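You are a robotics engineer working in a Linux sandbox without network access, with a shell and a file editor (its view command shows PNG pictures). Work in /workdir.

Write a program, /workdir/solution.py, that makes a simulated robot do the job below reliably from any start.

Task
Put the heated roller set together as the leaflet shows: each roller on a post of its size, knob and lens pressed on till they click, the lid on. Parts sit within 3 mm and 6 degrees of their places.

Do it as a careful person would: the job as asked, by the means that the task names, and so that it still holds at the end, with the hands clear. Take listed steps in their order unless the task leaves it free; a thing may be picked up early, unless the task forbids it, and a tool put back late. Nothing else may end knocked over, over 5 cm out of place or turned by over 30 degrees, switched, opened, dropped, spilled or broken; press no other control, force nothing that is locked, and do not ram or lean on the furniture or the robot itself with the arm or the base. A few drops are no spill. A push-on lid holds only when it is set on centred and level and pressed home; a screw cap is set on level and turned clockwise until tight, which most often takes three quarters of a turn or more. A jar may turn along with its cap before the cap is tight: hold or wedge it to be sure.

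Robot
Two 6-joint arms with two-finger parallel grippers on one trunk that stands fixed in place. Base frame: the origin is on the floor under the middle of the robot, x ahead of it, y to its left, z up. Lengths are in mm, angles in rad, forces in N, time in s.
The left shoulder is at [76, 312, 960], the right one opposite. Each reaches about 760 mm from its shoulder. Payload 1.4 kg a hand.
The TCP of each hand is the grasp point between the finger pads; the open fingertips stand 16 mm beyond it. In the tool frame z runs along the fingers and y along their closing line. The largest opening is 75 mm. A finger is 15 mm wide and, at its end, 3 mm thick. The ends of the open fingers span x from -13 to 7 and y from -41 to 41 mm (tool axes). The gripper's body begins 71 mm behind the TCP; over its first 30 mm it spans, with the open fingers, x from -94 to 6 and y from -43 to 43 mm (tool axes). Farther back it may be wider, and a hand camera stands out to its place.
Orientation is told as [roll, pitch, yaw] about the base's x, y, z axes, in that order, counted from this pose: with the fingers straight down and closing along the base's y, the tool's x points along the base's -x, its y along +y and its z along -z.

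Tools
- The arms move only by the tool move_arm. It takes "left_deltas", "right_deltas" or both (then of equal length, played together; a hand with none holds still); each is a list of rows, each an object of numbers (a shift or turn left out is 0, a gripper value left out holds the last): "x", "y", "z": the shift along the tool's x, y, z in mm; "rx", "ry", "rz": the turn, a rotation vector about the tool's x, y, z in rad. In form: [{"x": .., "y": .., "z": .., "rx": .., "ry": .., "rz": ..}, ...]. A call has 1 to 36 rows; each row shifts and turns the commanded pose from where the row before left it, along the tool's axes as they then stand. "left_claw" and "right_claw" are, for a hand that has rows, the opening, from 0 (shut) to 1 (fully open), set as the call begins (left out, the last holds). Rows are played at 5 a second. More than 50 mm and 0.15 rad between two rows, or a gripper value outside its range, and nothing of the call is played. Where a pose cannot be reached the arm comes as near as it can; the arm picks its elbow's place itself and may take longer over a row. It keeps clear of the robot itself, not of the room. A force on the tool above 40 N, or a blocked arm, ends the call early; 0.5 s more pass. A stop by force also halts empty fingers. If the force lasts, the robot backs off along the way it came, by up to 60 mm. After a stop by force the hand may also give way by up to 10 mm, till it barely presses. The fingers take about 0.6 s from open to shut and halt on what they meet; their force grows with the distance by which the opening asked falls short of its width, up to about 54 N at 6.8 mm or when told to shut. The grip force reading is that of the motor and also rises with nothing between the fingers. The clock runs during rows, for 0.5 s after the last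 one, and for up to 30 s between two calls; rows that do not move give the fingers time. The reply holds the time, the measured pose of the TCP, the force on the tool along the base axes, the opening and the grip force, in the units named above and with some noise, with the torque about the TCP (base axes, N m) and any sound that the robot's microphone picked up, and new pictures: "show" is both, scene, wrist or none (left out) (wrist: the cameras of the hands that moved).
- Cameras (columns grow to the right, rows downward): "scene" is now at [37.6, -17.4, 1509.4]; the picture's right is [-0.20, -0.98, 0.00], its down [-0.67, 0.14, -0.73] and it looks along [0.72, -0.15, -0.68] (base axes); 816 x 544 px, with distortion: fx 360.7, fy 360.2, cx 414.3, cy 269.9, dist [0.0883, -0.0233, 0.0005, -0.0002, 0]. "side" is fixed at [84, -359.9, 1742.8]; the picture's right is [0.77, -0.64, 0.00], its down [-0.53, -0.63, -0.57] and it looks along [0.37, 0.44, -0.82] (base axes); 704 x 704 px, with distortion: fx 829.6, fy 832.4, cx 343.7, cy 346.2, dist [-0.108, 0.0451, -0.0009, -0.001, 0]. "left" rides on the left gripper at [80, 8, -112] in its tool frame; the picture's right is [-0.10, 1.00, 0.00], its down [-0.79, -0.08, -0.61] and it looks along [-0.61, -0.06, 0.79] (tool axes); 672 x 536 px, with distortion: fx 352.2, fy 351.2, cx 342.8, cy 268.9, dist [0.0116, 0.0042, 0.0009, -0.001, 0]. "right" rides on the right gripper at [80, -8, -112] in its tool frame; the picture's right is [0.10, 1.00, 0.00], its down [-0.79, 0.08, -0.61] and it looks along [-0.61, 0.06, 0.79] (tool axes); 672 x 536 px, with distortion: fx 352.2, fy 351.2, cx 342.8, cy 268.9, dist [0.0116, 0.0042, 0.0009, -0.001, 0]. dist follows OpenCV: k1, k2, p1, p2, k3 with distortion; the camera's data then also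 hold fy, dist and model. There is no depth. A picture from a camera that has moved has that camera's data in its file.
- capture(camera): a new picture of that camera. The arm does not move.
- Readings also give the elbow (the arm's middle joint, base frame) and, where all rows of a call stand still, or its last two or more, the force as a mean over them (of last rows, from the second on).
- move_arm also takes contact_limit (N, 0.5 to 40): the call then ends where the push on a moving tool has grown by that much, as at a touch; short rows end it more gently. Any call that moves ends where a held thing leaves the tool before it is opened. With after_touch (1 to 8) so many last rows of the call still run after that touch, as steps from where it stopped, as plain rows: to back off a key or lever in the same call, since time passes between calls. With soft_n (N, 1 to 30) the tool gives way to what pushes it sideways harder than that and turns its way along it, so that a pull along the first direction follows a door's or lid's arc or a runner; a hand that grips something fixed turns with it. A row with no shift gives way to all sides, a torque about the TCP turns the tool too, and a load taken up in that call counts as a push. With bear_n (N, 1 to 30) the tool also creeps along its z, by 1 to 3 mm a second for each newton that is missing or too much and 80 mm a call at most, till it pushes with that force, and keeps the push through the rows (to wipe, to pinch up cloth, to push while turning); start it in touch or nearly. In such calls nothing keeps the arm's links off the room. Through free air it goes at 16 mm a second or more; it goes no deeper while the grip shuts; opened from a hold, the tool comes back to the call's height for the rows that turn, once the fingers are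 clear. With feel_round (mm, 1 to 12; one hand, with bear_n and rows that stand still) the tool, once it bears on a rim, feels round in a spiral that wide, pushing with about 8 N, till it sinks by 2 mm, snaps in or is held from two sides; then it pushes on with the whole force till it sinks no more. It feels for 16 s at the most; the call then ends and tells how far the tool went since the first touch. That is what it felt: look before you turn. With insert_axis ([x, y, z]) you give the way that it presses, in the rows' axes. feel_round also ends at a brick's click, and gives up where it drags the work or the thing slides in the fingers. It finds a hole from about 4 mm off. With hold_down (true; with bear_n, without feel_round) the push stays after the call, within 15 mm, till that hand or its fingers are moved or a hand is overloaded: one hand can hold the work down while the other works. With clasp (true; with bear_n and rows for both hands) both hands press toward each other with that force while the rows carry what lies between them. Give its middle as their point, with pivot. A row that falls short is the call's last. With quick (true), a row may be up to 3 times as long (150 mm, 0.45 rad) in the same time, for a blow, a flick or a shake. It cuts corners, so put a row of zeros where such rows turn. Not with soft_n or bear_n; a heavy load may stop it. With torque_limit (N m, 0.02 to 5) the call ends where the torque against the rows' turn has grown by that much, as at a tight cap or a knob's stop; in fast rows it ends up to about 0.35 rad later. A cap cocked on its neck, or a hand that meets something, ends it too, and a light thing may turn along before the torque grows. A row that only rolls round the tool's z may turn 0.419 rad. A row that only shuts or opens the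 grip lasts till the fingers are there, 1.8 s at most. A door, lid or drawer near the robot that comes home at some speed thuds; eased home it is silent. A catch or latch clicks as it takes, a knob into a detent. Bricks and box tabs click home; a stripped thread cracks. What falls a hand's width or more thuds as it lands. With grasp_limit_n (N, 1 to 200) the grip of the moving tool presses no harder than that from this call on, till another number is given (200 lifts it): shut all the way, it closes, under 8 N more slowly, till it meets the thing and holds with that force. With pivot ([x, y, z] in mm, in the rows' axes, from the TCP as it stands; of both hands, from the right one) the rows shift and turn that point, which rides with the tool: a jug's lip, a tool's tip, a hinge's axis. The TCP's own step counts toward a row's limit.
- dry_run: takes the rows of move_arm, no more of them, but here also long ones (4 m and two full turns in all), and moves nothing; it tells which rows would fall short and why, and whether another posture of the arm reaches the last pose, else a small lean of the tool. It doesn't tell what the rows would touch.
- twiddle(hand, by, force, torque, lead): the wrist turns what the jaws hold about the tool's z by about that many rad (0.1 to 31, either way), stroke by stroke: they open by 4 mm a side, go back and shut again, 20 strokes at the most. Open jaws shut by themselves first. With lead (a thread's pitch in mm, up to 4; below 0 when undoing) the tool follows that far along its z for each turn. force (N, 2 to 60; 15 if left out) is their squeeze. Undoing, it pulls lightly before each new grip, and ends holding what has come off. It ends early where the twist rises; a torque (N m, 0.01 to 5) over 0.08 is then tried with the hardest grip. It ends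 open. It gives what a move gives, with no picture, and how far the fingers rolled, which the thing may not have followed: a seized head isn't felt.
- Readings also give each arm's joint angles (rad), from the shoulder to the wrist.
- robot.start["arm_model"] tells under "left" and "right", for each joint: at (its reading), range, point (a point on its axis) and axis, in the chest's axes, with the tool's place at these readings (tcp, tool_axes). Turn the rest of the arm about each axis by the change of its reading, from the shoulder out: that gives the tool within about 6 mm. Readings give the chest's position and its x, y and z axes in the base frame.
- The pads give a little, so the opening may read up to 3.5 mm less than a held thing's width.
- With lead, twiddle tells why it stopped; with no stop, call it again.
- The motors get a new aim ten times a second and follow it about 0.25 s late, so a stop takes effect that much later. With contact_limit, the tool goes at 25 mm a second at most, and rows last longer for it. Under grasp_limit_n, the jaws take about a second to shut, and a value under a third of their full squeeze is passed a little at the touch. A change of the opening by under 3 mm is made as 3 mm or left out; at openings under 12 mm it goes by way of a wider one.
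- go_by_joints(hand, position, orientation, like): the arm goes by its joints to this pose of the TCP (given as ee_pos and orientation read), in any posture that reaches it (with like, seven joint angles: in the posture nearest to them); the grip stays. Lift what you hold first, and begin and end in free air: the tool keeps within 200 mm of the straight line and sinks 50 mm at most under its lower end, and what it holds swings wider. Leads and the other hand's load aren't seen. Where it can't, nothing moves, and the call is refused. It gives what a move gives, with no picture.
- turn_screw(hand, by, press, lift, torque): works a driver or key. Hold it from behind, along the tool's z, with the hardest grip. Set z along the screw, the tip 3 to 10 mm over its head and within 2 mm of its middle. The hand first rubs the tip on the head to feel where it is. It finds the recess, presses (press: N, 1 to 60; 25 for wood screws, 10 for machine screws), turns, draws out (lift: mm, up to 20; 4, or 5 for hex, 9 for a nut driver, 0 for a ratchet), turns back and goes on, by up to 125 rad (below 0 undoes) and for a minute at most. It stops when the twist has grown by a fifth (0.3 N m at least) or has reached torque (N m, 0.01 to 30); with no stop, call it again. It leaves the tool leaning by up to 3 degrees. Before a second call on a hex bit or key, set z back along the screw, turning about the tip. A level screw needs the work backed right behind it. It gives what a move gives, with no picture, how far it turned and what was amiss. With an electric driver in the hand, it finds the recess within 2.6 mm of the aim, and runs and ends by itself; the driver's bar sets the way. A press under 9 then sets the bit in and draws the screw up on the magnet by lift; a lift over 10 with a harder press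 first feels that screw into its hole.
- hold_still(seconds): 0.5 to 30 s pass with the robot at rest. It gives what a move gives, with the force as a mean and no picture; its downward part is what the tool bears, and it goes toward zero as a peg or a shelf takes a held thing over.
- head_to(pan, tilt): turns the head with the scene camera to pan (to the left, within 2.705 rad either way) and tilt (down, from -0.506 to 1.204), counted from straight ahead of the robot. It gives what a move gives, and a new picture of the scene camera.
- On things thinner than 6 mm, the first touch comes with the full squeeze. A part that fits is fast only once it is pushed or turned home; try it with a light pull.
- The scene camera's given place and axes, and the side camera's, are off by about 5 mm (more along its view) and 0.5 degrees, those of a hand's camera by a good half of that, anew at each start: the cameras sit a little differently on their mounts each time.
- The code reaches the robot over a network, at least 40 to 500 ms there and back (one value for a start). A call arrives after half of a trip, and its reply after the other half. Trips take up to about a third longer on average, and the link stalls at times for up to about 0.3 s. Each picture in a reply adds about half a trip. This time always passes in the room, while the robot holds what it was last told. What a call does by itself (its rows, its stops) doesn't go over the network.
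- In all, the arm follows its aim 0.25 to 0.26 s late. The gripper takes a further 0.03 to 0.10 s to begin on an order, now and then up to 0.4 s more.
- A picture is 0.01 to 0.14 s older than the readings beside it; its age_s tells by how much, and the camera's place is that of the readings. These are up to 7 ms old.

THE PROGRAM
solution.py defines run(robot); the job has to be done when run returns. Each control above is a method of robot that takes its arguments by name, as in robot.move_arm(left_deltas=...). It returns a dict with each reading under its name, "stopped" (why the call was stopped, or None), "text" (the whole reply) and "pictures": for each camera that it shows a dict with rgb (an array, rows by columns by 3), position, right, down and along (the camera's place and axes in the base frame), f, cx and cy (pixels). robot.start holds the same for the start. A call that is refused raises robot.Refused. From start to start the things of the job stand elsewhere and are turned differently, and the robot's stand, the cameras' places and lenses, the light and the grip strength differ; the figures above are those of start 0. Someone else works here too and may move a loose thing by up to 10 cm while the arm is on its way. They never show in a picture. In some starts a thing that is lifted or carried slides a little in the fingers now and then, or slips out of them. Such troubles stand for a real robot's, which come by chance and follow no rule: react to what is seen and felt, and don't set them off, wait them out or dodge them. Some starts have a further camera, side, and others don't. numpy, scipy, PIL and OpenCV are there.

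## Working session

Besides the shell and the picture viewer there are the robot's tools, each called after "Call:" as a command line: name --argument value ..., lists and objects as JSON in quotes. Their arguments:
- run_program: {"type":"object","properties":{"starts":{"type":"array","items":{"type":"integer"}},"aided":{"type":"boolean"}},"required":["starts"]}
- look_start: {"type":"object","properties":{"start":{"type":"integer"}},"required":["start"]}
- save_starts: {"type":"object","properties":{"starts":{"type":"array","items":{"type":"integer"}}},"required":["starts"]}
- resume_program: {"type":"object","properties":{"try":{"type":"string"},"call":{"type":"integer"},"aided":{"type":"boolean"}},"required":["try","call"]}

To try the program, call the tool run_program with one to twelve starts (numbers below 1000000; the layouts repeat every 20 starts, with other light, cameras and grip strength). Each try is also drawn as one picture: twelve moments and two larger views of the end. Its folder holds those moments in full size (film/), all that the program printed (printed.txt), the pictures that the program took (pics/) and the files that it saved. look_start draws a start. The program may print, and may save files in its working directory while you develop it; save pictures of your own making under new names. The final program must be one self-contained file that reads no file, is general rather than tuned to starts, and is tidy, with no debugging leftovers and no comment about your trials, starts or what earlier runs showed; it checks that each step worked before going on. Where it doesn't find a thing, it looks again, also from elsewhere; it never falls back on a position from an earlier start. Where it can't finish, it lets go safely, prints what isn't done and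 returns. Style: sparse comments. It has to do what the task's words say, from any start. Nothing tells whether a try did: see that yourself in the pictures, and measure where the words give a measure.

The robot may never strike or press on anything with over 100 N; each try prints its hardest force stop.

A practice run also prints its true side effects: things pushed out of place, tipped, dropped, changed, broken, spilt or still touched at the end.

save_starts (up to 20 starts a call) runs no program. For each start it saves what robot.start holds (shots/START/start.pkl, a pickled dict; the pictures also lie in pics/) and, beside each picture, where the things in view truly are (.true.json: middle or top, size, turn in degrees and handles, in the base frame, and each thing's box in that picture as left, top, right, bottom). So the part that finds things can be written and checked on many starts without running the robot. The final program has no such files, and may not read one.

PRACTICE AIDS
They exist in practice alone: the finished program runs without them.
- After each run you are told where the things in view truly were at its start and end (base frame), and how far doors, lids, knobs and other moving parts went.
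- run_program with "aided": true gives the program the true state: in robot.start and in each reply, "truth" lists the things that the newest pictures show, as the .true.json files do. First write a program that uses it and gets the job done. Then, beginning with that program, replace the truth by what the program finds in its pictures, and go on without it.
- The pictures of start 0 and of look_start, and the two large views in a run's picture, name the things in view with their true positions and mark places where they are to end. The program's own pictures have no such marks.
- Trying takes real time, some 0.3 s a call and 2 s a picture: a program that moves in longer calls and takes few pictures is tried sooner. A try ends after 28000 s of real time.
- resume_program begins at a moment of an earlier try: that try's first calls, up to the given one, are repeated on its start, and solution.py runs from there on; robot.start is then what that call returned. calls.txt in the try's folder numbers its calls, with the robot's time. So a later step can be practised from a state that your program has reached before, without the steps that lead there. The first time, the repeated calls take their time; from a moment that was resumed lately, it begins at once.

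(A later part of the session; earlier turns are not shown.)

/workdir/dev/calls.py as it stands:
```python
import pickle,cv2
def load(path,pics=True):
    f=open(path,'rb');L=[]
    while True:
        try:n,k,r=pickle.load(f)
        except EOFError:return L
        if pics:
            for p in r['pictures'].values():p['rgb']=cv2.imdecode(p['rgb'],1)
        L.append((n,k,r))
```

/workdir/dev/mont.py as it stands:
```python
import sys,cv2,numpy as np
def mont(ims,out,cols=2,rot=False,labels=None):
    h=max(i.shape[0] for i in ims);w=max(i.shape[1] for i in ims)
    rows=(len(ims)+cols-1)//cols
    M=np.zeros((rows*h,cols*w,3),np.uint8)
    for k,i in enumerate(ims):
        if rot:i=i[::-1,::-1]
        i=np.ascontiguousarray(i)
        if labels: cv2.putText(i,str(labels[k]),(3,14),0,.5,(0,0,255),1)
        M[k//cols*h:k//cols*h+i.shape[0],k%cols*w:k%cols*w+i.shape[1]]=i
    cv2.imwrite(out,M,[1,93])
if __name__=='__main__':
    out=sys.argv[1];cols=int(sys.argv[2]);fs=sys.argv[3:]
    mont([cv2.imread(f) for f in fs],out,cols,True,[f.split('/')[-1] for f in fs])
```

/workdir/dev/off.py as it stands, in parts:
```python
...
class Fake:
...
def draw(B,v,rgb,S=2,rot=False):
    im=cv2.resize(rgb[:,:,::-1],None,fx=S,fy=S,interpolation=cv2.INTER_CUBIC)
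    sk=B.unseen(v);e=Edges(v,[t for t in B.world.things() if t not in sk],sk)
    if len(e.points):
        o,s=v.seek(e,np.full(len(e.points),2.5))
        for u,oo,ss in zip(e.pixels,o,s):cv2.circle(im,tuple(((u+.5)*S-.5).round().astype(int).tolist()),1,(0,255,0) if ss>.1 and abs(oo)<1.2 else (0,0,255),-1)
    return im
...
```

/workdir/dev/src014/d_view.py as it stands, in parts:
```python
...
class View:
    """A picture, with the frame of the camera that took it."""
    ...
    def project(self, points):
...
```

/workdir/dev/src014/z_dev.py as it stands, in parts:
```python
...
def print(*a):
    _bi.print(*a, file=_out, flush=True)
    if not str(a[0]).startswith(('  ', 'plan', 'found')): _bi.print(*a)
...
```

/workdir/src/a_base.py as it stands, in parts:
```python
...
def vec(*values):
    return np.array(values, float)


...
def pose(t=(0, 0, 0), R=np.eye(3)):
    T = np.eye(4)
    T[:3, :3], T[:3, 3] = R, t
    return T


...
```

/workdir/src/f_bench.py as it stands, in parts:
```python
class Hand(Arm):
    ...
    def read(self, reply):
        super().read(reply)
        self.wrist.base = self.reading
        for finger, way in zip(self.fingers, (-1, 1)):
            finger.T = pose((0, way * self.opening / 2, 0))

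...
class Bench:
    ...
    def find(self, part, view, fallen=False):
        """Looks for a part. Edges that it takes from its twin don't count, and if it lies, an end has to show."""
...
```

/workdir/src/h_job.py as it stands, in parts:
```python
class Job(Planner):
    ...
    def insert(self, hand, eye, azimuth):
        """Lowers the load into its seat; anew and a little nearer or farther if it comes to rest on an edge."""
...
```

```bash
cd /workdir; cat src/h_job.py src/z_dev.py; cat dev/res.py dev/mk.sh dev/seq.py
```

```text
class Job(Planner):
    def survey(self):
        """Finds the heater and the parts, and lets each hand see how it truly lies."""
        for count, (hand, T) in enumerate(self.lookouts(), 1):
            view = self.visit(hand, T)
            if self.heater.known or self.find_heater(view):
                for part in self.parts:
                    part.known or self.find(part, view)
                if count >= 2 and all(part.known for part in self.parts):
                    break
        if not self.heater.known:
            raise Trouble('the heater was not found')
        self.footprints = np.vstack([place(thing.pose, thing.solids[0].corners) for thing in self.obstacles()])[:, :2]
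        print('found', [(part.name[:3], part.at.round().tolist()) for part in self.parts if part.known], self.heater.at)  #dev

    def search(self, part):
        """Looks for a part from one place after another, till a second view bears out the first."""
        foot = vec(*part.at[:2], self.table.at[2] + DECK * (part.parent is self.heater))
        for hand, T in self.lookouts(part, foot):
            view = self.visit(hand, T)
            if part.known and part not in self.world.missing():
                break
            part.known = False
            self.find(part, view, fallen=True)
        if not part.known:
            raise Trouble(f'the {part.name} was not found')

    def confirm(self, part, view, planned):
        """Makes sure that a part still stands where the plan has it."""
        if not self.sees(part):
            part.known = False
            self.find(part, view)
        if not part.known or apart(part.pose, planned)[0] > 15:
            raise Trouble(f'the {part.name} is not where it was')

    def pick(self, hand, part, lean, azimuth):
        planned = part.pose
        goal = lambda z=0: shifted(self.hold(part, part.pose, lean, azimuth), UP * z)
        twist = None if part.spins(planned) else lambda: half_turn(heading(part.pose) - heading(hand.tool.pose))
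        over = place(planned, part.skin)[:, 2].max() + 24 - goal()[2, 3]
        self.park(self.other(hand))
        self.travel(hand, goal(over + 22), **hand.claw(part.wide))
        self.confirm(part, self.look(hand), planned)
        if self.gaps(hand, goal(), part.wide, part).min() < -2:
            raise Trouble(f'something is in the way of the {part.name}')
        hand.move(hand.aim(goal(over)), step=10)
        self.confirm(part, self.look(hand), planned)
        self.align(hand, hand, hand.tool, lambda: goal(over)[:3, 3], min((part.wide - part.width) / 2.5 + .1, 6), twist)
        hand.move(hand.aim(goal()), step=8)
        self.close_in(hand, hand.tool, lambda: goal()[:3, 3], min(.8 + part.height / 40, 2), twist)
        print('    grasp miss', hand.tool.at - goal()[:3, 3])  #dev
        hand.grip(0)
        print('    opening', hand.opening)  #dev
        if not hand.grips(part):
            hand.grip(part.wide)
            raise Trouble(f'the {part.name} is not in the grip')
        self.world.loosen(part, spread((1.2, 1.2, .3), 1))
        self.look(hand)
        self.world.attach(part, hand.tool)
        self.world.loosen(part, spread(.3, .5))
        hand.load = part

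    def carry_pose(self, hand, T, azimuth):
        """The tool's pose at which its load is at T."""
        part = hand.load
        R = T[:3, :3] @ part.T[:3, :3].T
        spin = azimuth - heading(R)
        if not lies(T):
            R = turn(UP * (spin if part.round else spin - half_turn(spin))) @ R
        return pose(T[:3, 3] - R @ part.T[:3, 3], R)

    def touch_down(self, hand, T, azimuth):
        """Tells whether the load has come to rest at T."""
        hand.move(hand.aim(self.carry_pose(hand, shifted(T, -4 * UP), azimuth)), step=6, learn=False)
        hand.push(-5 * UP)
        off = hand.load.at - T[:3, 3]
        print('    down', off, hand.load.pose[:2, 2] * 57, hand.force)  #dev
        return norm(off[:2]) < 5.5 and off[2] < 3.3

    def threaded(self, hand, T, azimuth):
        """Lets a roller down a little way first, so that it bears only lightly if it has missed its post."""
        hand.move(hand.aim(self.carry_pose(hand, shifted(T, UP * (POST - 15)), azimuth)), step=6, learn=False)
        off = hand.load.at - T[:3, 3]
        print('    threaded', off)  #dev
        return norm(off[:2]) < 6 and off[2] < POST - 6

    def line_up(self, hand, eye, T, azimuth):
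        """Brings the load to T, just over an edge, and dips it past that edge."""
        part = hand.load
        for z in (6, 0) if part.at[2] > T()[2, 3] + 10 else (0,):
            hand.move(hand.aim(self.carry_pose(hand, shifted(T(), UP * z), azimuth)), step=8)
        self.close_in(hand, part, lambda: T()[:3, 3], 2.5, self.twist(part))
        self.look(eye)
        count, share = self.world.tally(self.assembly())
        if count >= 14 and share < .25:
            raise Trouble('the heater is not where it was')
        self.align(hand, eye, part, lambda: T()[:3, 3], part.play, self.twist(part))
        hand.nudge(part.at, T()[:3, 3] - UP * 8 - part.at)
        aside = (T()[:3, 3] - part.at) * (1, 1, 0)
        print('    dipped', part.at - T()[:3, 3])  #dev
        if norm(aside) > 1.3 * part.play:
            hand.nudge(part.at, aside)

    def insert(self, hand, eye, azimuth):
        """Lowers the load into its seat; anew and a little nearer or farther if it comes to rest on an edge."""
        part, stops = hand.load, hand.load.stops
        for ahead in (0, 0, 1.5, -1.5, 3, -3):
            at = lambda z: shifted(self.seat(part), turn(UP * azimuth) @ (ahead, 0, z))
            for z in stops:
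                self.line_up(hand, eye, lambda: at(z), azimuth)
            stops = stops[-1:]
            if stops[0] < POST or self.threaded(hand, at(0), azimuth):
                down = self.touch_down(hand, self.seat(part), azimuth)
                if down if part.round else self.centre(hand, eye):
                    return
            hand.relax()
            self.rise(hand, max(at(stops[0])[2, 3] - part.at[2], 0))
            self.world.loosen(part, spread(.7, 1.5))
        raise Trouble(f'the {part.name} does not go in')

    def twist(self, part):
        return None if part.round else lambda: half_turn(heading(self.heater.pose) - heading(part.pose))

    def centre(self, hand, eye):
        """The rim leaves the lid some room, so it is lifted a little, lined up and set down again."""
        lid = hand.load
        corners = lid.solids[0].corners[lid.solids[0].corners[:, 2] < .1]
        for within in (1.3, 1.3, 1.7, 2):
            self.look(eye)
            print('    corners', place(inv(self.seat(lid)) @ lid.pose, corners)[:, 2].max())  #dev
            if place(inv(self.seat(lid)) @ lid.pose, corners)[:, 2].max() > RIM - 1.5:
                break
            if self.seated(lid, within):
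                return True
            hand.relax()
            self.align(hand, eye, lid, lambda: place(self.seat(lid), UP * 3), 1, self.twist(lid))
            hand.nudge(lid.at, place(self.seat(lid), -3 * UP) - lid.at)
        return False

    def watch(self, eye, point):
        """The lid blinds the hand that holds it, so the other one looks on."""
        for aside in (10, 0, -10):
            T = self.vantage(eye, point + UP * 45, 400, 32 * DEG, aside * DEG * -eye.outward, 12 * DEG)
            if T is not None:
                return self.travel(eye, T, **eye.claw(75))
        raise Trouble('the heater cannot be watched')

    def open_up(self, hand, part):
        """Takes the push off, and opens the fingers as far as there is room."""
        hand.relax()
        hand.load = None
        openings = np.linspace(part.wide, min(part.width + 7, 75), 4)
        hand.grip(next((o for o in openings if self.gaps(hand, hand.tool.pose, o, part).min() > 2), openings[-1]))

    def press(self, part):
        """Presses a part home with the shut fingertips. They come down on a slant, so that the part tips
        towards the robot if at all, and rock it upright till it clicks."""
        ways = [(cost + 3 * lean, lean, azimuth, hand) for hand in self.hands
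                for lean, (cost, azimuth) in zip(LEANS, self.holds(hand, part, shifted(part.pose, UP * 10), 0))]
        cost, lean, azimuth, hand = min(ways, key=lambda way: way[0])
        if cost == np.inf:
            raise Trouble(f'no hand can press the {part.name}')
        self.way = hand, lean
        print('plan press', hand.side, lean / DEG, azimuth / DEG)  #dev
        R, ahead = tool_axes(lean, azimuth), turn(UP * azimuth)
        slant = ahead @ (.3, 0, 1)
        goal = lambda z: pose(part.at + UP * part.height + slant * z - R @ (5, 0, 16), R)
        self.park(self.other(hand))
        self.travel(hand, goal(25), **hand.claw(0))
        self.look(hand)
        hand.move(hand.aim(goal(8)), step=8)
        self.close_in(hand, hand.tool, lambda: goal(8)[:3, 3], 2.5)
        self.look(hand)
        self.align(hand, hand, hand.tool, lambda: goal(8)[:3, 3], 1.2)
        for z in (0, -3):
            hand.nudge(hand.tool.at, slant * min(goal(z)[2, 3] - hand.tool.at[2], 0))
        for force in ((0, 0, -5), (-1, 0, -17), (2, 0, -20), (4, 0, -20), (1, 3, -22), (1, -3, -22), (0, 0, -26)):
            if not hand.snapped:
                hand.push(ahead @ force)
                print('    press', -force[2], hand.force, hand.snapped, hand.tool.at - goal(0)[:3, 3])  #dev
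        hand.relax()
        self.rise(hand, 35)
        self.world.loosen(part, spread(1, 2))
        self.check(hand, part)
        if not hand.snapped:
            raise Trouble(f'the {part.name} has not clicked')

    def seated(self, part, within=2.4):
        """The seats of the round parts leave them no room to lie aside, so only the lid has to be centred."""
        T = inv(self.seat(part)) @ part.pose
        off = T[:3, 3]
        print('    seated?', off, T[:2, 2] * 57, round(half_turn(heading(T)) / DEG, 1), self.world.seen.get(part))  #dev
        centred = norm(off[:2]) < 4 if part.round else norm(off[:2]) < within and abs(half_turn(heading(T))) < 3 * DEG
        return centred and abs(off[2]) < 2.7 and T[2, 2] > np.cos(5 * DEG)

    def pass_on(self, hand, part, spot, azimuth):
        """Puts the load down on the table."""
        world, spot = self.world, inv(self.table.pose) @ spot
        self.park(self.other(hand))
        self.travel(hand, self.carry_pose(hand, shifted(self.table.pose @ spot, UP * 18), azimuth))
        self.look(hand)
        self.touch_down(hand, self.table.pose @ spot, azimuth)
        self.open_up(hand, part)
        world.attach(part, self.table)
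        world.loosen(part, spread(1, 3))
        if not lies(spot):
            flat = upright(part.T[:3, 3] * (1, 1, 0), heading(part.T))
            world.tell(part, self.table, flat, spread((99, 99, .3), (.1, .1, 99)))
        self.rise(hand, 40)
        self.look(hand)

    def fit_in(self, hand, part, azimuth):
        world, eye = self.world, hand
        seat = self.seat(part)
        self.travel(hand, self.carry_pose(hand, shifted(seat, UP * (part.stops[0] + 16)), azimuth))
        if not part.round:
            eye = self.other(hand)
            self.watch(eye, seat[:3, 3])
        self.look(eye)
        self.insert(hand, eye, azimuth)
        self.open_up(hand, part)
        world.attach(part, self.heater)
        world.loosen(part, spread(1.5, 2))
        world.loosen(self.heater, spread((.7, .7, 0), UP * .3))
        part.offered = True
        self.rise(hand, 40)
        self.check(eye, part)

    def check(self, eye, part):
        """A part that isn't seen in its seat has to be looked for."""
        view = self.look(eye)
        if not (self.sees(part, .5) and self.seated(part)):
            part.known = False
            self.find(part, view)

    def in_place(self, part):
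        return part.known and part.parent is self.heater and self.seated(part)

    def advance(self, part):
        """One step towards having the part in its place."""
        if not part.known:
            return self.search(part)
        if self.in_place(part):
            return self.press(part)
        lean, here, there, hand, spot = self.plan(part)
        self.way = hand, lean
        self.pick(hand, part, lean, here)
        if spot is None:
            self.fit_in(hand, part, there)
        else:
            self.pass_on(hand, part, spot, there)

    def put_aside(self, hand):
        part = hand.load
        for spot in self.spots(part, hand):
            for T in [spot] if self.way[1] in LEANS[STANDING] else self.crosswise(part, spot):
                goal = self.carry_pose(hand, T, heading(spot))
                if hand.bend(hand.aim(goal)) and self.gaps(hand, goal, part.wide).min() > 3:
                    return self.pass_on(hand, part, T, heading(spot))
        raise Trouble(f'there is no room for the {part.name}')

    def free_hands(self):
        """Puts down what a hand still holds, and lifts the hands clear."""
        for hand in self.hands:
            if hand.load:
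                self.put_aside(hand)
            elif self.table.at[2] and self.gaps(hand, hand.tool.pose, hand.opening).min() < 15:
                self.rise(hand, 45)

    def recover(self, part):
        self.failures.append(self.way)
        self.free_hands()
        if part.known:
            self.visit(*next(self.lookouts(part, self.seat(part)[:3, 3])))

    def finish(self, part):
        self.failures, self.way = [], (None, 0)
        self.left.snapped = self.right.snapped = False
        for _ in range(16):
            try:
                self.advance(part)
            except Trouble as trouble:
                if len(self.failures) > 5:
                    raise
                print(f'Trying again: {trouble}.')
                self.recover(part)
            if self.in_place(part) and (not part.clicks or self.left.snapped or self.right.snapped):
                doubt = spread((.6 * part.play, .6 * part.play, .4), (.5, .5, 99))
                self.world.tell(part, self.heater, upright(part.seat, heading(part.T)), doubt)
                part.done = True
                return
        raise Trouble(f'the {part.name} could not be put in its place')

    def assemble(self):
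        self.survey()
        for part in self.parts:
            self.finish(part)


def run(robot):
    job = Job(robot)
    try:
        job.assemble()
    except (Trouble, robot.Refused) as trouble:
        print(f'Stopped: {trouble}.')
    try:
        job.free_hands()
        for hand in job.hands:
            job.park(hand)
    except (Trouble, robot.Refused) as trouble:
        print(f'The hands could not be cleared: {trouble}.')
    left = [part.name for part in job.parts if not part.done]
    print('Not done: ' + ', '.join(left) + '.' if left else 'The roller set is put together.')




import pickle as _pk, time as _tm, traceback as _tb, builtins as _bi
_out = open('log.txt', 'w')
def print(*a):
    _bi.print(*a, file=_out, flush=True)
    if not str(a[0]).startswith(('  ', 'plan', 'found')): _bi.print(*a)
class _Log:
    def __init__(s, robot):
        s._r = robot; s.start = robot.start; s.Refused = robot.Refused; s.calls = []; s.truth = {}
        s._f = open('calls.pkl', 'wb'); s._put(('start', {}, robot.start))
    def _put(s, x):
        r = dict(x[2]); pics = {}
        for k, p in r.get('pictures', {}).items():
            pics[k] = dict(p, rgb=cv2.imencode('.png', p['rgb'])[1])
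        r['pictures'] = pics; _pk.dump((x[0], x[1], r), s._f); s._f.flush()
    def __getattr__(s, n):
        def f(**k):
            r = getattr(s._r, n)(**k); s.calls.append(n); s._put((n, k, r)); s.last = r
            if r.get('stopped'): print('   #%d STOPPED' % len(s.calls), r['stopped'][:150])
            if r.get('heard'): print('   #%d heard' % len(s.calls), r['heard'])
            return r
        return f
_run = run
def run(robot):
    np.set_printoptions(precision=1, suppress=True, linewidth=200)
    t = _tm.time(); r = _Log(robot)
    try: _run(r)
    except Exception: print(_tb.format_exc())
    print('calls', len(r.calls), 'clock', r.last['clock'], 'real', round(_tm.time() - t), 'cpu', round(_tm.process_time()))


def dev_look(B,H,v,reply):
    n=len(B.robot.calls);rgb=reply['pictures'][H.side if H else 'scene']['rgb']
    im=np.ascontiguousarray(rgb[:,:,::-1]);im=cv2.resize(im,None,fx=1.5,fy=1.5,interpolation=cv2.INTER_CUBIC)
    sk=B.unseen(v);e=Edges(v,[t for t in B.world.things() if t not in sk],sk)
    if len(e.points):
        o,s=v.seek(e,np.full(len(e.points),2.5))
        for u,oo,ss in zip(e.pixels,o,s):cv2.circle(im,tuple(((u+.5)*1.5-.5).round().astype(int).tolist()),1,(0,255,0) if ss>.1 and abs(oo)<1.2 else (0,0,255),-1)
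    cv2.imwrite('o%03d.jpg'%n,im)
    F=B.world.frames
    with open('states.pkl','ab') as f:_pk.dump((n,H.side if H else 'scene',[(fr.name,fr.known,fr.pose,F.index(fr.parent) if fr.parent else -1,fr.T,fr.base) for fr in F],B.world.cov.astype('f4'),[h.load and F.index(h.load) for h in B.hands]),f)
    tr='';T=reply.get('truth') or []
    he=[t for t in T if 'heater' in t['name']]
    if he:B.robot.truth['h']=he[0]
    he=B.robot.truth.get('h')
    for h in B.hands:
        c=[t for t in T if h.load and h.load.name.split()[-1]==t['name'].split()[-1]]
        if c and he:
            p=place(inv(B.heater.pose)@h.load.pose,UP*h.load.height/2);p=place(upright(vec(*he['centre'][:2],748),half_turn((he['yaw']+90)*DEG)),p)
            t=min(c,key=lambda t:norm(p-t['centre']));tr=f" | err {p-t['centre']} tilt {t['tilt']}/{np.arccos(min(1,h.load.pose[2,2]))/DEG:.1f}"
    print('    look #%d'%n,H.side[0] if H else 's',numbers(inv(H.reading)@H.tool.pose)*np.r_[1,1,1,57,57,57],H.tool.T[:3,3],' '.join(f'{t.name[:3]}:{c}/{s:.1f}' for t,(c,s) in B.world.seen.items() if t.name)+tr)


def _resume(robot):
    """Rebuilds the job's state at a logged look, to go on from there."""
    import glob, sys
    sys.path.insert(0, '/workdir/dev')
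    from calls import load
    now = robot.start
    for name, n in RESUME:
        L = load(f'/workdir/runs/{name}/calls.pkl', False)
        if abs(L[n][2]['clock'] - now['clock']) < 1 and norm(vec(*L[n][2]['left_ee_pos']) - now['left_ee_pos']) < 1: break
    else:
        raise SystemExit('no such moment')
    S = []; f = open(f'/workdir/runs/{name}/states.pkl', 'rb')
    while True:
        try: S.append(_pk.load(f))
        except EOFError: break
    robot.start = L[0][2]; B = Job(robot); W = B.world.frames
    for i in range(1, n + 1):
        _, k, r = L[i]
        for h in B.hands:
            for row in k.get(h.side + '_deltas', []):
                h.command = h.command @ pose([row.get(a, 0) for a in 'xyz'], turn([row.get('r' + a, 0) for a in 'xyz']))
            if r['stopped'] and h.side + '_deltas' in k:
                h.read(r); h.command = h.reading
    def put(s):
        for fr, (nm, known, P, par, T, base) in zip(W, s[2]): fr.known, fr.parent, fr.T = known, W[par] if par >= 0 else None, T
    put([s for s in S if all(x[1] for x in s[2])][0])
    B.footprints = np.vstack([place(t.pose, t.solids[0].corners) for t in B.obstacles()])[:, :2]
    s = [s for s in S if s[0] <= n][-1]; put(s); B.world.cov = s[3].astype(float)
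    for h, l in zip(B.hands, s[4]):
        h.read(L[s[0]][2]); h.looked = h.reading; h.load = W[l] if l else None
        h.effect = np.kron(np.eye(2), h.reading[:3, :3].T) @ h.forward(h.q)[1]; h.read(now)
    for p in B.parts: p.offered = p.parent is B.heater; p.done = p.offered and not p.clicks
    print('resumed', name, n)
    return B


def run(robot):
    job = _resume(robot)
    try: TEST(job)
    except Trouble as t: print('Stopped', t)
#!/bin/sh
cd /workdir; cat src/[a-y]_*.py $1 src/z_dev.py > solution.py; python3 -m py_compile solution.py
"""Runs the current filter through all looks of a logged run."""
exec(open('/workdir/dev/off.py').read())
def dev_look(*a):pass
def through(name,stop=9999,each=None,quiet=False):
    L=load(f'/workdir/runs/{name}/calls.pkl',False);B=Job(Fake(L[0][2]));W=B.world;pend=None;H=None;st=[];errs=[];rel=None
    for i,(n,k,r) in enumerate(L[1:stop+1],1):
        for h in B.hands:
            h.read(r);c=k.get(h.side+'_claw')
            if c==0 and h.opening>8:pend=h,min([p for p in B.parts if p.known],key=lambda p:norm(place(p.pose,UP*p.grip[0])-h.tool.at));W.loosen(pend[1],spread((1.2,1.2,.3),1))
            if c and h.load:
                p,h.load=h.load,None
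                if norm(p.at[:2]-B.seat(p)[:2,3])<20:W.attach(p,B.heater);W.loosen(p,spread(1.5,2));W.loosen(B.heater,spread((.7,.7,0),UP*.3));rel=p;p.offered=True
                else:W.attach(p,B.table);W.loosen(p,spread(1,3));W.tell(p,B.table,upright(p.T[:3,3]*(1,1,0),heading(p.T)),spread((99,99,.3),(.1,.1,99)))
        for t in r.get('truth',[]):
            if 'heater' in t['name']:H=t
        if not r['pictures']:continue
        side=list(r['pictures'])[0];h=getattr(B,side);p=dict(r['pictures'][side]);rgb=p['rgb']=cv2.imdecode(p['rgb'],1)
        far=apart(h.reading,h.looked)[0] if h.looked is getattr(h,'lk',None) else 999
        for e in B.hands:e.drift()
        h.lk=h.looked;v=View(p,h.camera)
        if not B.heater.known:
            B.find_heater(v)
            for p in B.parts:B.find(p,v)
            continue
        T0=inv(B.heater.pose)@h.tool.pose;d=W.doubt(h.tool,B.heater);B.take_in(v);inn=numbers(inv(T0)@inv(B.heater.pose)@h.tool.pose);u=np.r_[1,1,1,57,57,57]
        if i<12:
            for p in B.parts:p.known or B.find(p,v)
        if rel and B.sees(rel,.6) and norm(rel.T[:3,3]-rel.seat)<4:W.put(rel,B.heater,pose(rel.seat,rel.T[:3,:3] if not rel.round else np.eye(3)),spread(.6,.6))
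        rel=None;tr=''
        for e in B.hands:
            c=[t for t in r.get('truth',[]) if e.load and e.load.name.split()[-1]==t['name'].split()[-1]]
            if c and H:
                q=place(upright(vec(*H['centre'][:2],748),half_turn((H['yaw']+90)*DEG))@inv(B.heater.pose)@e.load.pose,UP*e.load.height/2);er=q-min(c,key=lambda t:norm(q-t['centre']))['centre'];tr=f'| err {er}';errs.append(er)
        sh=W.tally(B.obstacles())[1]
        if far>60:st.append(np.r_[inn*u,inn/d,sh])
        if not quiet and (far>60 and (abs(inn/d).max()>2.5) or sh<.6 or tr and norm(er)>3.5):print(i,side[0],'inn',inn*u,'sd',d*u,' '.join(f'{t.name[:3]}:{c}/{s:.1f}' for t,(c,s) in W.seen.items() if t.name),tr)
        if each:each(B,i,h,v,rgb,r)
        if pend:h,p=pend;W.attach(p,h.tool);W.loosen(p,spread(.3,.5));h.load=p;pend=None
    st=np.array(st);print(name,'rms',np.sqrt((st[:,:12]**2).mean(0)),'share',st[:,12].mean().round(2),'err',np.sqrt((np.array(errs)**2).mean(0)),'heater',B.heater.at-(*H['centre'][:2],748))
    return B
if __name__=='__main__':
    for a in sys.argv[1:]:through(*[int(x) if x.isdigit() else x for x in a.split(':')])
```

```bash
cd /workdir; cat dev/off.py dev/m.py; grep -n "" runs/014_start25/log.txt | sed -n 60,140p | cut -c1-220
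```

```text
import sys,os,pickle,glob,time
sys.path.insert(0,'/workdir/dev')
from mont import mont
from calls import load
for f in sorted(glob.glob('/workdir/src/[a-y]_*.py')):exec(compile(open(f).read(),f,'exec'))
np.set_printoptions(precision=1,suppress=True,linewidth=200)
class Fake:
    def __init__(s,start):s.start=start
def draw(B,v,rgb,S=2,rot=False):
    im=cv2.resize(rgb[:,:,::-1],None,fx=S,fy=S,interpolation=cv2.INTER_CUBIC)
    sk=B.unseen(v);e=Edges(v,[t for t in B.world.things() if t not in sk],sk)
    if len(e.points):
        o,s=v.seek(e,np.full(len(e.points),2.5))
        for u,oo,ss in zip(e.pixels,o,s):cv2.circle(im,tuple(((u+.5)*S-.5).round().astype(int).tolist()),1,(0,255,0) if ss>.1 and abs(oo)<1.2 else (0,0,255),-1)
    return im
def seen(B):return ' '.join(f'{t.name[:3]}{t.name[-1:]}:{c}/{s:.1f}' for t,(c,s) in B.world.seen.items())
import sys,cv2
sys.path.insert(0,'/workdir/dev')
from mont import mont
d=sys.argv[1];ns=sys.argv[2:]
ims=[cv2.imread(f'/workdir/runs/{d}/o{int(n):03d}.jpg') for n in ns]
ims=[i[:600,110:900] if i.shape[1]==1008 else i[::-1,::-1] for i in ims]
mont(ims,'/workdir/v/a.jpg',2,True,ns)
60:    opening 29.2
61:    look #76 l [-1.9  0.6 -1.  -0.8 -0.9 -0.1] [-0.7 -1.   0. ] hea:56/0.8 lar:26/0.8 lar:61/0.4 med:36/0.9 med:111/1.0 sma:66/0.8 sma:57/0.6 pin:18/0.7 lid:79/0.9
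62:    look #78 l [-1.  -0.1 -1.4 -0.6 -0.9 -0.3] [ 0.2 -1.1 -0.1] hea:55/0.9 lar:61/0.8 lar:81/0.9 med:6/1.0 med:111/0.8 lid:54/0.8 | err [-1.2  0.7 -0.2] tilt 1/0.6
63:    look #80 l [-1.5  2.  -1.2 -0.7 -0.9 -0.4] [-0.2  1.   0.1] hea:70/1.0 lar:62/0.8 lar:95/0.9 med:111/0.9 lid:51/0.8 | err [-1.3  0.7  0.3] tilt 0/0.2
64:    align [0.6 1.6 0.4] None
65:    dipped [ -1.4  -0.3 -10.6]
66:    threaded [-0.9  0.3 32. ]
67:    down [-1.4  0.8  0. ] [ 0.2 -0.2] [-2.1  0.9  4.8]
68:    look #88 l [-0.   1.5  0.2 -0.8 -0.8 -0.4] [1.2 0.5 1.3] hea:44/0.9 lar:61/0.8 lar:118/0.9 med:42/1.0 med:110/1.0 lid:52/0.9
69:    seated? [-0.6  0.6  0.4] [0.2 0. ] 19.8 (np.int64(110), np.float64(0.9545454545454546))
70:    seated? [-0.6  0.6  0.4] [0.2 0. ] 19.8 (np.int64(110), np.float64(0.9545454545454546))
71:plan small roller left 1.2 [ 52.  -38.   -4.3] False
72:    look #90 l [ 0.3  3.5 -0.3 -1.1 -0.8  0.1] [0.9 1.5 1.1] sma:85/0.9 sma:83/1.0 pin:55/0.7 kno:20/0.9 lid:200/0.9
73:    look #92 l [ 0.2  3.6 -0.1 -1.  -0.6  0.3] [0.9 1.6 1.3] sma:111/0.9 sma:86/0.9 pin:57/0.6 kno:22/0.9 lid:190/0.8
74:    align [-0.7 -0.1 -0. ] None
75:    grasp miss [-0.7  0.8  0.5]
76:    opening 23.6
77:    look #95 l [ 0.   2.8 -0.4 -0.8 -0.7  0.2] [0.7 0.8 0.9] sma:102/0.7 sma:85/0.8 pin:57/0.5 kno:21/0.7 lid:159/0.7
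78:    look #97 l [-0.4  1.3 -1.3 -0.7 -1.  -0. ] [ 0.3 -0.3  0.2] lar:49/0.8 med:56/1.0 sma:101/0.7 lid:27/0.6 | err [-1.3 -0.  -0.3] tilt 0/0.6
79:    look #99 l [ 1.1  2.3 -0.4 -0.9 -0.9 -0.2] [1.8 0.7 1.1] hea:1/0.0 lar:57/0.8 med:68/1.0 med:34/1.0 sma:101/0.7 lid:34/0.8 | err [-0.7  0.7 -0.8] tilt 0/0.7
80:    align [-2.   0.6 -2.7] None
81:    look #101 l [ 1.3  2.5 -0.6 -0.9 -0.8 -0.2] [2.  0.9 0.9] lar:57/0.8 med:67/1.0 med:28/1.0 sma:100/0.7 lid:31/0.6 | err [-1.   0.  -0.4] tilt 0/0.2
82:    align [-0.1 -0.  -1.3] None
83:    dipped [ 0.2 -0.2 -5.6]
84:    threaded [-0.5  1.  34.8]
85:    down [-1.4 -0.8 -2.7] [ 0.5 -0.2] [1.  0.2 4.5]
86:    look #109 l [ 1.5  1.7 -0.2 -0.8 -0.8 -0.2] [2.1 0.  1.4] lar:47/0.8 lar:4/0.0 med:76/0.9 med:71/0.8 sma:92/1.0 lid:42/0.8
87:    seated? [-0.1 -0.2  0.6] [-0.5  0.2] 34.7 (np.int64(92), np.float64(0.9782608695652174))
88:    seated? [-0.1 -0.2  0.6] [-0.5  0.2] 34.7 (np.int64(92), np.float64(0.9782608695652174))
89:plan small roller left 0.5 [ 40.  -42.5  -5.8] False
90:    look #111 l [ 1.2  4.3 -0.2 -1.  -0.8  0.2] [1.2 1.7 1.7] sma:92/1.0 pin:65/0.8 len:23/1.0 kno:15/1.0 lid:221/0.9
91:    look #113 l [ 1.2  2.5 -0.  -0.8 -0.8  0.5] [ 1.2 -0.1  1.8] sma:104/1.0 pin:68/0.8 len:16/1.0 kno:15/0.9 lid:184/0.9
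92:    align [ 0.1 -1.7  2.1] None
93:    grasp miss [ 0.  -1.6  0.1]
94:    opening 22.8
95:    look #116 l [ 0.4  2.6  0.3 -0.6 -1.   0.5] [0.6 0.1 2.3] sma:100/0.9 pin:71/0.7 len:3/0.0 kno:14/0.9 lid:132/0.9
96:   #117 STOPPED stopped in row 8 (left hand): the held thing left the tool; the commanded pose is now the measured one
97:Trying again: the small roller has slipped out.
98:    look #120 r [-4.7  1.1 -1.6  1.2 -1.8 -1.2] [ 0.4 -0.1  0.9] med:2/1.0 sma:12/0.9 pin:68/0.8 len:12/1.0 kno:35/1.0 lid:156/0.9
99:    look #123 l [-0.7  5.3 -1.  -1.3 -1.  -0.4] [-0.2  1.6  1.4] pin:25/0.9 len:19/1.0 kno:31/1.0 lid:96/0.9
100:    look #126 r [-5.1 -1.7 -2.2  1.8 -0.9 -1.3] [-0.  -0.1  0.6] hea:16/0.6 med:2/1.0 pin:71/0.9 len:24/0.7 kno:36/1.0 lid:162/0.9
101:    look #129 l [-2.6  4.1 -0.8 -0.9 -1.3 -0.2] [-0.6  1.5  1.3] hea:15/0.9 sma:35/0.9 pin:35/1.0 len:14/1.0 kno:30/1.0 lid:82/1.0
102:    look #131 l [-1.   2.5 -2.6 -0.6 -1.5 -0. ] [ 0.3 -0.3 -0.3] hea:37/0.9 lar:24/0.9 lar:50/0.9 med:20/0.9 sma:39/0.9 pin:29/1.0 len:19/0.9 kno:22/1.0 lid:104/0.9
103:    look #134 r [-4.   2.9 -3.5  0.6 -2.2 -1.1] [ 0.4  0.4 -0.7] hea:35/1.0 lar:6/0.3 lar:41/0.8 med:2/1.0 med:36/0.8 pin:45/1.0 len:13/0.9 kno:23/1.0 lid:152/1.0
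104:    look #137 l [-1.4  3.  -3.8 -0.6 -1.7 -0.3] [-0.1  0.5 -1.4] lid:13/0.9
105:    look #140 r [-3.7  1.9 -2.4  0.8 -2.7 -1.2] [-0.9 -0.2 -0.4] pin:9/0.9 kno:22/1.0 lid:31/1.0
106:    look #143 l [ 0.8  2.6 -4.6 -0.1 -1.  -0.4] [ 0.4 -0.8 -1.9] hea:36/1.0 lar:34/0.9 lar:47/0.9 med:27/1.0 med:44/0.9 sma:33/0.8
107:    look #146 r [-3.4  1.2 -3.3  0.2 -2.2 -1. ] [ 0.2  0.  -1. ] pin:36/1.0 len:19/1.0 kno:18/1.0 lid:87/1.0
108:    look #149 l [ 0.6  3.1 -3.5 -0.8 -1.  -0.3] [ 0.1 -0.3 -0.9] hea:18/0.9 lar:35/0.8 lar:56/0.9 med:31/0.9 med:53/0.9 sma:44/1.0 pin:31/1.0 len:19/0.9 kno:22/1.0 lid:149/0.9
109:    look #152 r [-5.   2.9 -3.9  0.9 -1.8 -1.1] [-0.3  0.6 -1.1] hea:37/0.9 lar:26/0.9 lar:34/0.9 med:25/0.8 med:45/0.8 sma:32/0.8 kno:11/1.0 lid:197/1.0
110:Trying again: the small roller was not found.
111:    look #154 r [-5.1  1.8 -1.9  1.2 -2.1 -1.2] [ 0.  -0.5  0.8] sma:8/1.0 pin:68/0.9 len:12/1.0 kno:32/1.0 lid:131/1.0
112:    look #157 l [ 0.7  5.4 -0.6 -1.3 -1.1 -0.2] [0.4 1.1 2. ] pin:25/0.9 len:19/0.9 kno:30/1.0 lid:110/0.9
113:    look #160 r [-5.  -1.  -2.1  1.9 -1.2 -1.3] [ 0.2 -0.1  0.7] hea:16/0.6 pin:81/0.9 len:24/0.8 kno:36/1.0 lid:155/0.9
114:    look #163 l [-2.1  4.4 -0.5 -0.9 -1.3 -0.3] [-0.5  0.9  1.6] hea:15/0.9 sma:35/0.9 pin:37/1.0 len:15/0.9 kno:30/1.0 lid:90/1.0
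115:    look #165 l [-0.4  2.8 -2.6 -0.7 -1.4 -0. ] [ 0.5 -0.5 -0.2] hea:37/0.9 lar:28/0.9 lar:51/0.9 med:22/0.9 sma:41/0.8 pin:29/0.9 len:19/1.0 kno:22/1.0 lid:105/0.9
116:    look #168 r [-3.5  3.2 -3.3  0.6 -2.5 -1.1] [ 0.5  0.1 -0.4] hea:36/0.9 lar:7/0.3 lar:41/0.8 med:1/1.0 med:37/0.9 pin:45/1.0 len:13/0.9 kno:24/1.0 lid:153/1.0
117:    look #171 l [-1.5  3.3 -4.  -0.8 -1.7 -0.3] [-0.4  0.4 -1.2] 
118:    look #174 r [-3.1  2.5 -2.6  0.8 -2.9 -1.2] [-0.6 -0.  -0.7] pin:9/0.9 kno:22/1.0 lid:30/1.0
119:    look #177 l [ 0.5  2.9 -4.3  0.  -1.1 -0.4] [ 0.1 -0.8 -1.5] hea:36/1.0 lar:33/0.9 lar:47/0.9 med:27/1.0 med:45/0.9 sma:32/0.8
120:    look #180 r [-3.5  1.8 -3.2  0.2 -2.4 -1. ] [ 0.3  0.3 -0.8] pin:37/1.0 len:19/1.0 kno:18/1.0 lid:90/1.0
121:    look #183 l [ 0.7  3.5 -3.5 -0.7 -1.  -0.3] [ 0.1 -0.4 -0.8] hea:20/0.9 lar:36/0.8 lar:55/0.9 med:31/0.9 med:54/1.0 sma:43/1.0 pin:31/0.9 len:19/0.9 kno:22/1.0 lid:148/0.9
122:    look #186 r [-4.8  3.4 -3.7  0.9 -2.  -1.1] [-0.1  0.6 -1. ] hea:37/1.0 lar:30/0.7 lar:35/0.9 med:21/0.8 med:45/0.8 sma:37/0.8 kno:13/1.0 lid:196/1.0
123:    seated? [ 40.  -19.1  -0. ] [0. 0.] -0.4 (np.int64(31), np.float64(0.6129032258064516))
124:    seated? [ 40.  -19.1  -0. ] [0. 0.] -0.4 (np.int64(31), np.float64(0.6129032258064516))
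125:plan small roller left 2.9 [52.  13.7 -5.6] False
126:    look #189 l [-1.8  5.3 -0.4 -0.9 -1.3 -0.1] [-0.9  1.2  0.7] lar:47/0.8 lar:13/0.8 med:76/1.0 med:50/1.0 sma:51/1.0 sma:71/0.0 lid:20/0.4
127:Trying again: the small roller is not where it was.
128:    look #191 l [ 0.5  1.9 -1.3 -0.8 -0.9 -0.1] [ 0.  -2.2  0.9] hea:41/1.0 lar:51/0.7 lar:88/0.9 med:7/0.9 med:74/0.9 sma:58/0.9 kno:13/1.0 lid:172/0.9
129:    look #193 l [ 1.   1.2 -2.9 -0.6 -0.5 -0.3] [-2.1 -1.5  0.1] hea:31/0.9 lar:70/0.9 lar:90/0.9 med:40/0.9 med:57/0.9 sma:50/0.9 pin:28/0.9 len:13/1.0 kno:22/1.0 lid:107/0.7
130:    look #195 l [-0.4  4.3 -2.  -0.5 -1.4 -0.1] [0.1 0.8 0.1] hea:37/1.0 lar:31/0.9 lar:50/0.9 med:27/1.0 sma:39/0.9 pin:29/0.8 len:19/1.0 kno:22/1.0 lid:104/1.0
131:    look #198 r [-3.1  3.4 -2.9  0.6 -2.5 -1.1] [ 0.4  0.1 -0.3] hea:36/0.9 lar:16/0.5 lar:41/0.8 med:5/0.8 med:42/0.8 pin:47/0.9 len:14/0.9 kno:23/1.0 lid:154/1.0
132:    look #201 l [-1.5  3.6 -3.3 -0.6 -1.7 -0.3] [-0.7  0.4 -1. ] lid:2/1.0
133:    look #204 r [-2.7  2.5 -2.3  0.8 -2.9 -1.2] [-0.5  0.  -0.6] pin:9/1.0 kno:22/1.0 lid:30/1.0
134:    look #207 l [ 1.   2.8 -4.1  0.  -1.  -0.3] [ 0.3 -0.7 -1.6] hea:36/1.0 lar:34/0.9 lar:47/0.9 med:26/1.0 med:44/0.9 sma:32/0.8
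135:    look #210 r [-3.2  1.8 -2.9  0.2 -2.4 -1. ] [ 0.4  0.3 -0.7] pin:36/1.0 len:19/1.0 kno:18/1.0 lid:88/1.0
136:    look #213 l [ 1.2  3.8 -3.2 -0.7 -1.  -0.2] [ 0.4  0.1 -0.8] hea:16/0.9 lar:37/0.8 lar:55/0.9 med:30/1.0 med:53/0.9 sma:45/1.0 pin:31/0.9 len:19/1.0 kno:22/1.0 lid:151/0.9
137:    look #216 r [-4.7  3.2 -3.7  1.  -2.  -1.1] [-0.3  0.4 -1.2] hea:37/0.9 lar:27/0.9 lar:33/0.9 med:21/0.7 med:45/0.9 sma:34/0.8 kno:13/1.0 lid:196/1.0
138:    seated? [ 39.9 -19.1  -0.1] [0. 0.] -0.3 (np.int64(28), np.float64(0.6785714285714286))
139:    seated? [ 39.9 -19.1  -0.1] [0. 0.] -0.3 (np.int64(28), np.float64(0.6785714285714286))
140:plan small roller left 3.0 [60.  28.7 -5.6] False
```

```bash
cd /workdir; cat > dev/ly.py <<'EOF'
"""find(fallen) at logged looks: ly.py RUN part n n ..."""
exec(open('/workdir/dev/off.py').read())
def dev_look(*a):pass
def states(name):
    S=[];f=open(f'/workdir/runs/{name}/states.pkl','rb')
    while True:
        try:S.append(pickle.load(f))
        except EOFError:return S
def at(name,n,L,S,B):
    s=[s for s in S if s[0]==n][0];W=B.world.frames
    for h in B.hands:h.read(L[n][2])
    for fr,(nm,known,P,par,T,base) in zip(W,s[2]):fr.known,fr.parent,fr.T=known,W[par] if par>=0 else None,T
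    B.world.cov=s[3].astype(float)
    p=dict(L[n][2]['pictures'][s[1]]);rgb=p['rgb']=cv2.imdecode(p['rgb'],1)
    return View(p,getattr(B,s[1]).camera),rgb
if __name__=='__main__':
    name,k=sys.argv[1],int(sys.argv[2]);L=load(f'/workdir/runs/{name}/calls.pkl',False);S=states(name);B=Job(Fake(L[0][2]));ims=[]
    for n in map(int,sys.argv[3:]):
        v,rgb=at(name,n,L,S,B);p=B.parts[k];p.known=False;t=time.time();print('#',n)
        ok=B.find(p,v,True);print(n,ok,ok and (p.at,p.pose[:3,2]),round(time.time()-t,1))
        im=draw(B,v,rgb,2);ims.append(im)
    mont(ims,'/workdir/v/a.jpg',3,True,sys.argv[3:])
EOF
python3 dev/ly.py 014_start25 5 120 123 126 129 131 134 137 140 143 146 149 152 186 216
```

```text
# 120
      try small roller [755.2 201.  749.1] False 0 0.0
      try small roller [659.6 111.7 784.8] False 9.0 -0.35
      try small roller [469.5 -72.7 749.1] False 68.0 0.21
      try small roller [456.4 -63.3 761.7] -46 63.0 0.98
      try small roller [ 499.5 -107.7  761.9] 134 82.0 0.74
      try small roller [ 499.5 -107.7  761.9] 134 82.0 0.74
      try small roller [456.4 -63.3 761.7] -46 63.0 0.98
      try small roller [722.6 173.7 797.3] -139 8.0 -0.05
      try small roller [680.5 129.5 797.3] 45 0 -0.37
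120 False False 1.1
# 123
      try small roller [464.8 -70.7 749.5] False 72.0 0.47
      try small roller [464.8 -70.7 749.5] False 71.0 0.46
      try small roller [ 499.4 -106.4  762.5] 134 67.0 0.94
      try small roller [456.4 -62.5 762.3] -46 47.0 0.96
      try small roller [ 499.4 -106.4  762.5] 134 67.0 0.94
      try small roller [456.4 -62.5 762.3] -46 47.0 0.96
      try small roller [456.5 -62.6 762.3] -46 47.0 0.96
      try small roller [ 499.5 -106.5  762.5] 134 67.0 0.94
123 True (array([456.4, -62.5, 762.3]), array([ 0.7, -0.7, -0. ])) 1.0
# 126
      try small roller [743.7 214.1 749.6] False 0 0.0
      try small roller [649.1  93.2 785.3] False 4.0 0.0
      try small roller [490.2 -93.1 749.7] False 67.0 0.22
      try small roller [ 500.1 -106.9  762. ] 135 48.0 0.96
      try small roller [456.6 -63.3 762.3] -45 65.0 0.68
      try small roller [456.5 -63.2 762.3] -45 65.0 0.68
      try small roller [ 500.1 -106.9  762. ] 135 48.0 0.98
      try small roller [717.  183.3 797.8] -120 0 0.0
      try small roller [685.6 128.9 797.8] 60 0 0.0
126 True (array([456.6, -63.3, 762.3]), array([ 0.7, -0.7, -0. ])) 1.0
# 129
      try small roller [792.4 184.5 749.7] False 0 0.0
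      try small roller [707.8 147.4 785.4] False 7.0 0.0
      try small roller [458.1 -84.2 749.7] False 66.0 0.15
      try small roller [458.  -84.2 749.8] False 66.0 0.17
      try small roller [ 499.3 -106.4  762.6] 134 64.0 0.97
      try small roller [456.4 -62.3 762.5] -46 46.0 0.96
      try small roller [ 499.3 -106.3  762.6] 134 64.0 0.97
      try small roller [456.4 -62.2 762.5] -46 46.0 0.96
      try small roller [456.4 -62.3 762.5] -46 46.0 0.96
      try small roller [ 499.3 -106.4  762.6] 134 64.0 0.97
129 True (array([ 499.3, -106.4,  762.6]), array([-0.7,  0.7,  0. ])) 1.5
# 131
      try small roller [753.8 132.7 749.6] False 0 0.0
      try small roller [461.4 -66.4 749.5] False 48.0 0.4
      try small roller [461.4 -66.5 749.5] False 48.0 0.38
      try small roller [658.8 138.3 785.3] False 43.0 0.0
      try small roller [ 499.5 -106.   762.1] 134 46.0 0.91
      try small roller [456.6 -62.1 762.1] -46 26.0 0.88
      try small roller [ 499.4 -105.9  762.2] 134 46.0 0.93
      try small roller [456.5 -61.9 762.2] -46 26.0 0.88
      try small roller [755.  134.7 797.8] 178 0 0.0
      try small roller [692.2 135.5 797.8] 1 0 0.0
131 True (array([ 499.4, -105.9,  762.2]), array([-0.7,  0.7,  0. ])) 1.5
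# 134
      try small roller [ 461.1 -106.6  749.6] False 51.0 0.27
      try small roller [456.5 -62.7 762.4] -46 33.0 0.85
      try small roller [ 499.9 -106.9  762.3] 135 50.0 0.56
      try small roller [ 500.  -106.9  762.2] 135 50.0 0.56
      try small roller [456.6 -62.8 762.3] -46 33.0 0.85
      try small roller [456.9 -62.2 762.2] -46 33.0 0.88
      try small roller [ 499.7 -107.   762.3] 134 50.0 0.56
134 False False 0.7
# 137
      try small roller [647.4 179.2 797.5] -135 2.0 0.0
      try small roller [603.  134.8 797.5] 45 1.0 0.0
137 False False 0.4
# 140
      try small roller [752.5 179.1 749.3] False 0 0.0
      try small roller [661.9 120.9 785. ] False 0 0.0
      try small roller [ 456.7 -105.5  749.3] False 47.0 0.23
      try small roller [704.3 149.7 785. ] False 0 0.0
      try small roller [731.6 166.7 797.5] -150 0 0.0
      try small roller [677.2 135.3 797.5] 30 0 0.0
      try small roller [780.2 194.9 761.8] -150 0 0.0
      try small roller [725.8 163.5 761.8] 30 0 0.0
      try small roller [456.1 -62.8 762. ] -45 28.0 0.89
      try small roller [ 499.7 -106.6  762. ] 135 47.0 0.6
140 False False 0.8
# 143
      try small roller [755.8 101.2 748.9] False 0 0.0
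      try small roller [660.4 151.7 784.7] False 31.0 0.0
      try small roller [684.8 140.8 797.1] -30 0 0.0
      try small roller [739.2 109.4 797.1] 150 0 0.0
      try small roller [836.4  67.4 761.4] 165 0 0.0
      try small roller [775.7  83.6 761.4] -15 0 0.0
      try small roller [772.4  36.3 761.4] 60 9.0 0.0
      try small roller [803.8  90.7 761.4] -120 12.0 0.0
143 False False 0.8
# 146
146 False False 0.0
# 149
      try small roller [744.1 128.6 748.9] False 0 0.0
      try small roller [659.9 140.5 784.6] False 40.0 -0.18
      try small roller [469.8 -58.3 748.9] False 49.0 0.18
      try small roller [558.  150.2 784.7] False 54.0 0.19
      try small roller [ 498.7 -106.   761.6] 134 48.0 0.92
      try small roller [455.8 -62.2 761.5] -45 30.0 0.93
      try small roller [ 498.7 -105.9  761.7] 134 48.0 0.92
      try small roller [455.8 -62.1 761.6] -46 30.0 0.9
      try small roller [780.3 119.3 761.4] 165 0 0.0
      try small roller [719.7 135.5 761.4] -15 0 0.0
149 True (array([455.8, -62.2, 761.5]), array([ 0.7, -0.7, -0. ])) 1.3
# 152
      try small roller [744.1 194.7 749. ] False 0 0.0
      try small roller [664.4 118.1 784.7] False 32.0 -0.28
      try small roller [609.3  68.5 784.7] False 41.0 0.0
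      try small roller [609.4  68.5 784.6] False 41.0 0.0
      try small roller [765.8 215.  761.5] -135 0 0.0
      try small roller [721.4 170.6 761.5] 45 0 0.0
      try small roller [722.4 174.9 797.2] -131 9.0 -0.1
      try small roller [680.3 129.3 797.2] 45 3.0 -0.25
      try small roller [692.3 141.3 797.2] 45 0 0.0
      try small roller [736.5 185.8 797.2] -135 0 0.0
152 False False 1.2
# 186
      try small roller [743.7 191.1 749.1] False 0 0.0
      try small roller [665.5 118.8 784.8] False 30.0 -0.17
      try small roller [608.6  68.6 784.9] False 41.0 0.02
      try small roller [700.2 153.9 784.8] False 12.0 0.25
      try small roller [765.6 214.2 761.6] -135 0 0.0
      try small roller [721.2 169.8 761.6] 45 0 0.0
      try small roller [722.9 175.3 797.3] -139 12.0 0.1
      try small roller [679.5 131.7 797.3] 44 0 -0.45
      try small roller [691.9 140.6 797.3] 47 0 0.0
      try small roller [736.  185.2 797.3] -132 3.0 0.1
186 False False 1.1
# 216
      try small roller [744.2 191.9 748.8] False 0 0.0
      try small roller [665.2 118.5 784.5] False 28.0 -0.18
      try small roller [645.1 102.7 784.6] False 39.0 -0.31
      try small roller [608.4  67.5 784.6] False 43.0 -0.05
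      try small roller [766.2 215.2 761.3] -135 0 0.0
      try small roller [721.8 170.8 761.3] 45 0 0.0
      try small roller [722.  174.4 797. ] -131 10.0 -0.05
      try small roller [679.1 130.  797. ] 46 0 -0.56
      try small roller [691.7 141.8 797. ] 45 0 0.0
      try small roller [736.4 185.9 797. ] -136 0 0.0
216 False False 1.1
```

View /workdir/v/a.jpg

```text
read_image /workdir/v/a.jpg failed: ret.returncode=1, ret.stderr=b'convert: the picture is 4032x5360 pixels; each side may be at most 4096\n'
```

```bash
cd /workdir; cat dev/mont.py; ls runs/014_start25 | head; python3 - <<'EOF'
import sys,cv2,numpy as np
sys.path.insert(0,'dev')
from calls import load
from mont import mont
exec(open('dev/ly.py').read().split("if __name__")[0])
name='014_start25';L=load(f'/workdir/runs/{name}/calls.pkl',False);S=states(name);B=Job(Fake(L[0][2]));ims=[]
ns=[120,123,126,129,131,134,149,154,157]
for n in ns:
    v,rgb=at(name,n,L,S,B);u=v.project(vec(478,-84,762)).round().astype(int)
    big=np.pad(rgb,((80,80),(80,80),(0,0)))
    ims.append(cv2.resize(big[u[1]+20:u[1]+140,u[0]:u[0]+160,::-1],None,fx=4,fy=4,interpolation=cv2.INTER_CUBIC))
mont(ims,'/workdir/v/b.jpg',3,True,[str(n) for n in ns])
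EOF
```

```text
import sys,cv2,numpy as np
def mont(ims,out,cols=2,rot=False,labels=None):
    h=max(i.shape[0] for i in ims);w=max(i.shape[1] for i in ims)
    rows=(len(ims)+cols-1)//cols
    M=np.zeros((rows*h,cols*w,3),np.uint8)
    for k,i in enumerate(ims):
        if rot:i=i[::-1,::-1]
        i=np.ascontiguousarray(i)
        if labels: cv2.putText(i,str(labels[k]),(3,14),0,.5,(0,0,255),1)
        M[k//cols*h:k//cols*h+i.shape[0],k%cols*w:k%cols*w+i.shape[1]]=i
    cv2.imwrite(out,M,[1,93])
if __name__=='__main__':
    out=sys.argv[1];cols=int(sys.argv[2]);fs=sys.argv[3:]
    mont([cv2.imread(f) for f in fs],out,cols,True,[f.split('/')[-1] for f in fs])
calls.pkl
calls.txt
film
film.png
log.txt
o006.jpg
o009.jpg
o011.jpg
o014.jpg
o016.jpg
```

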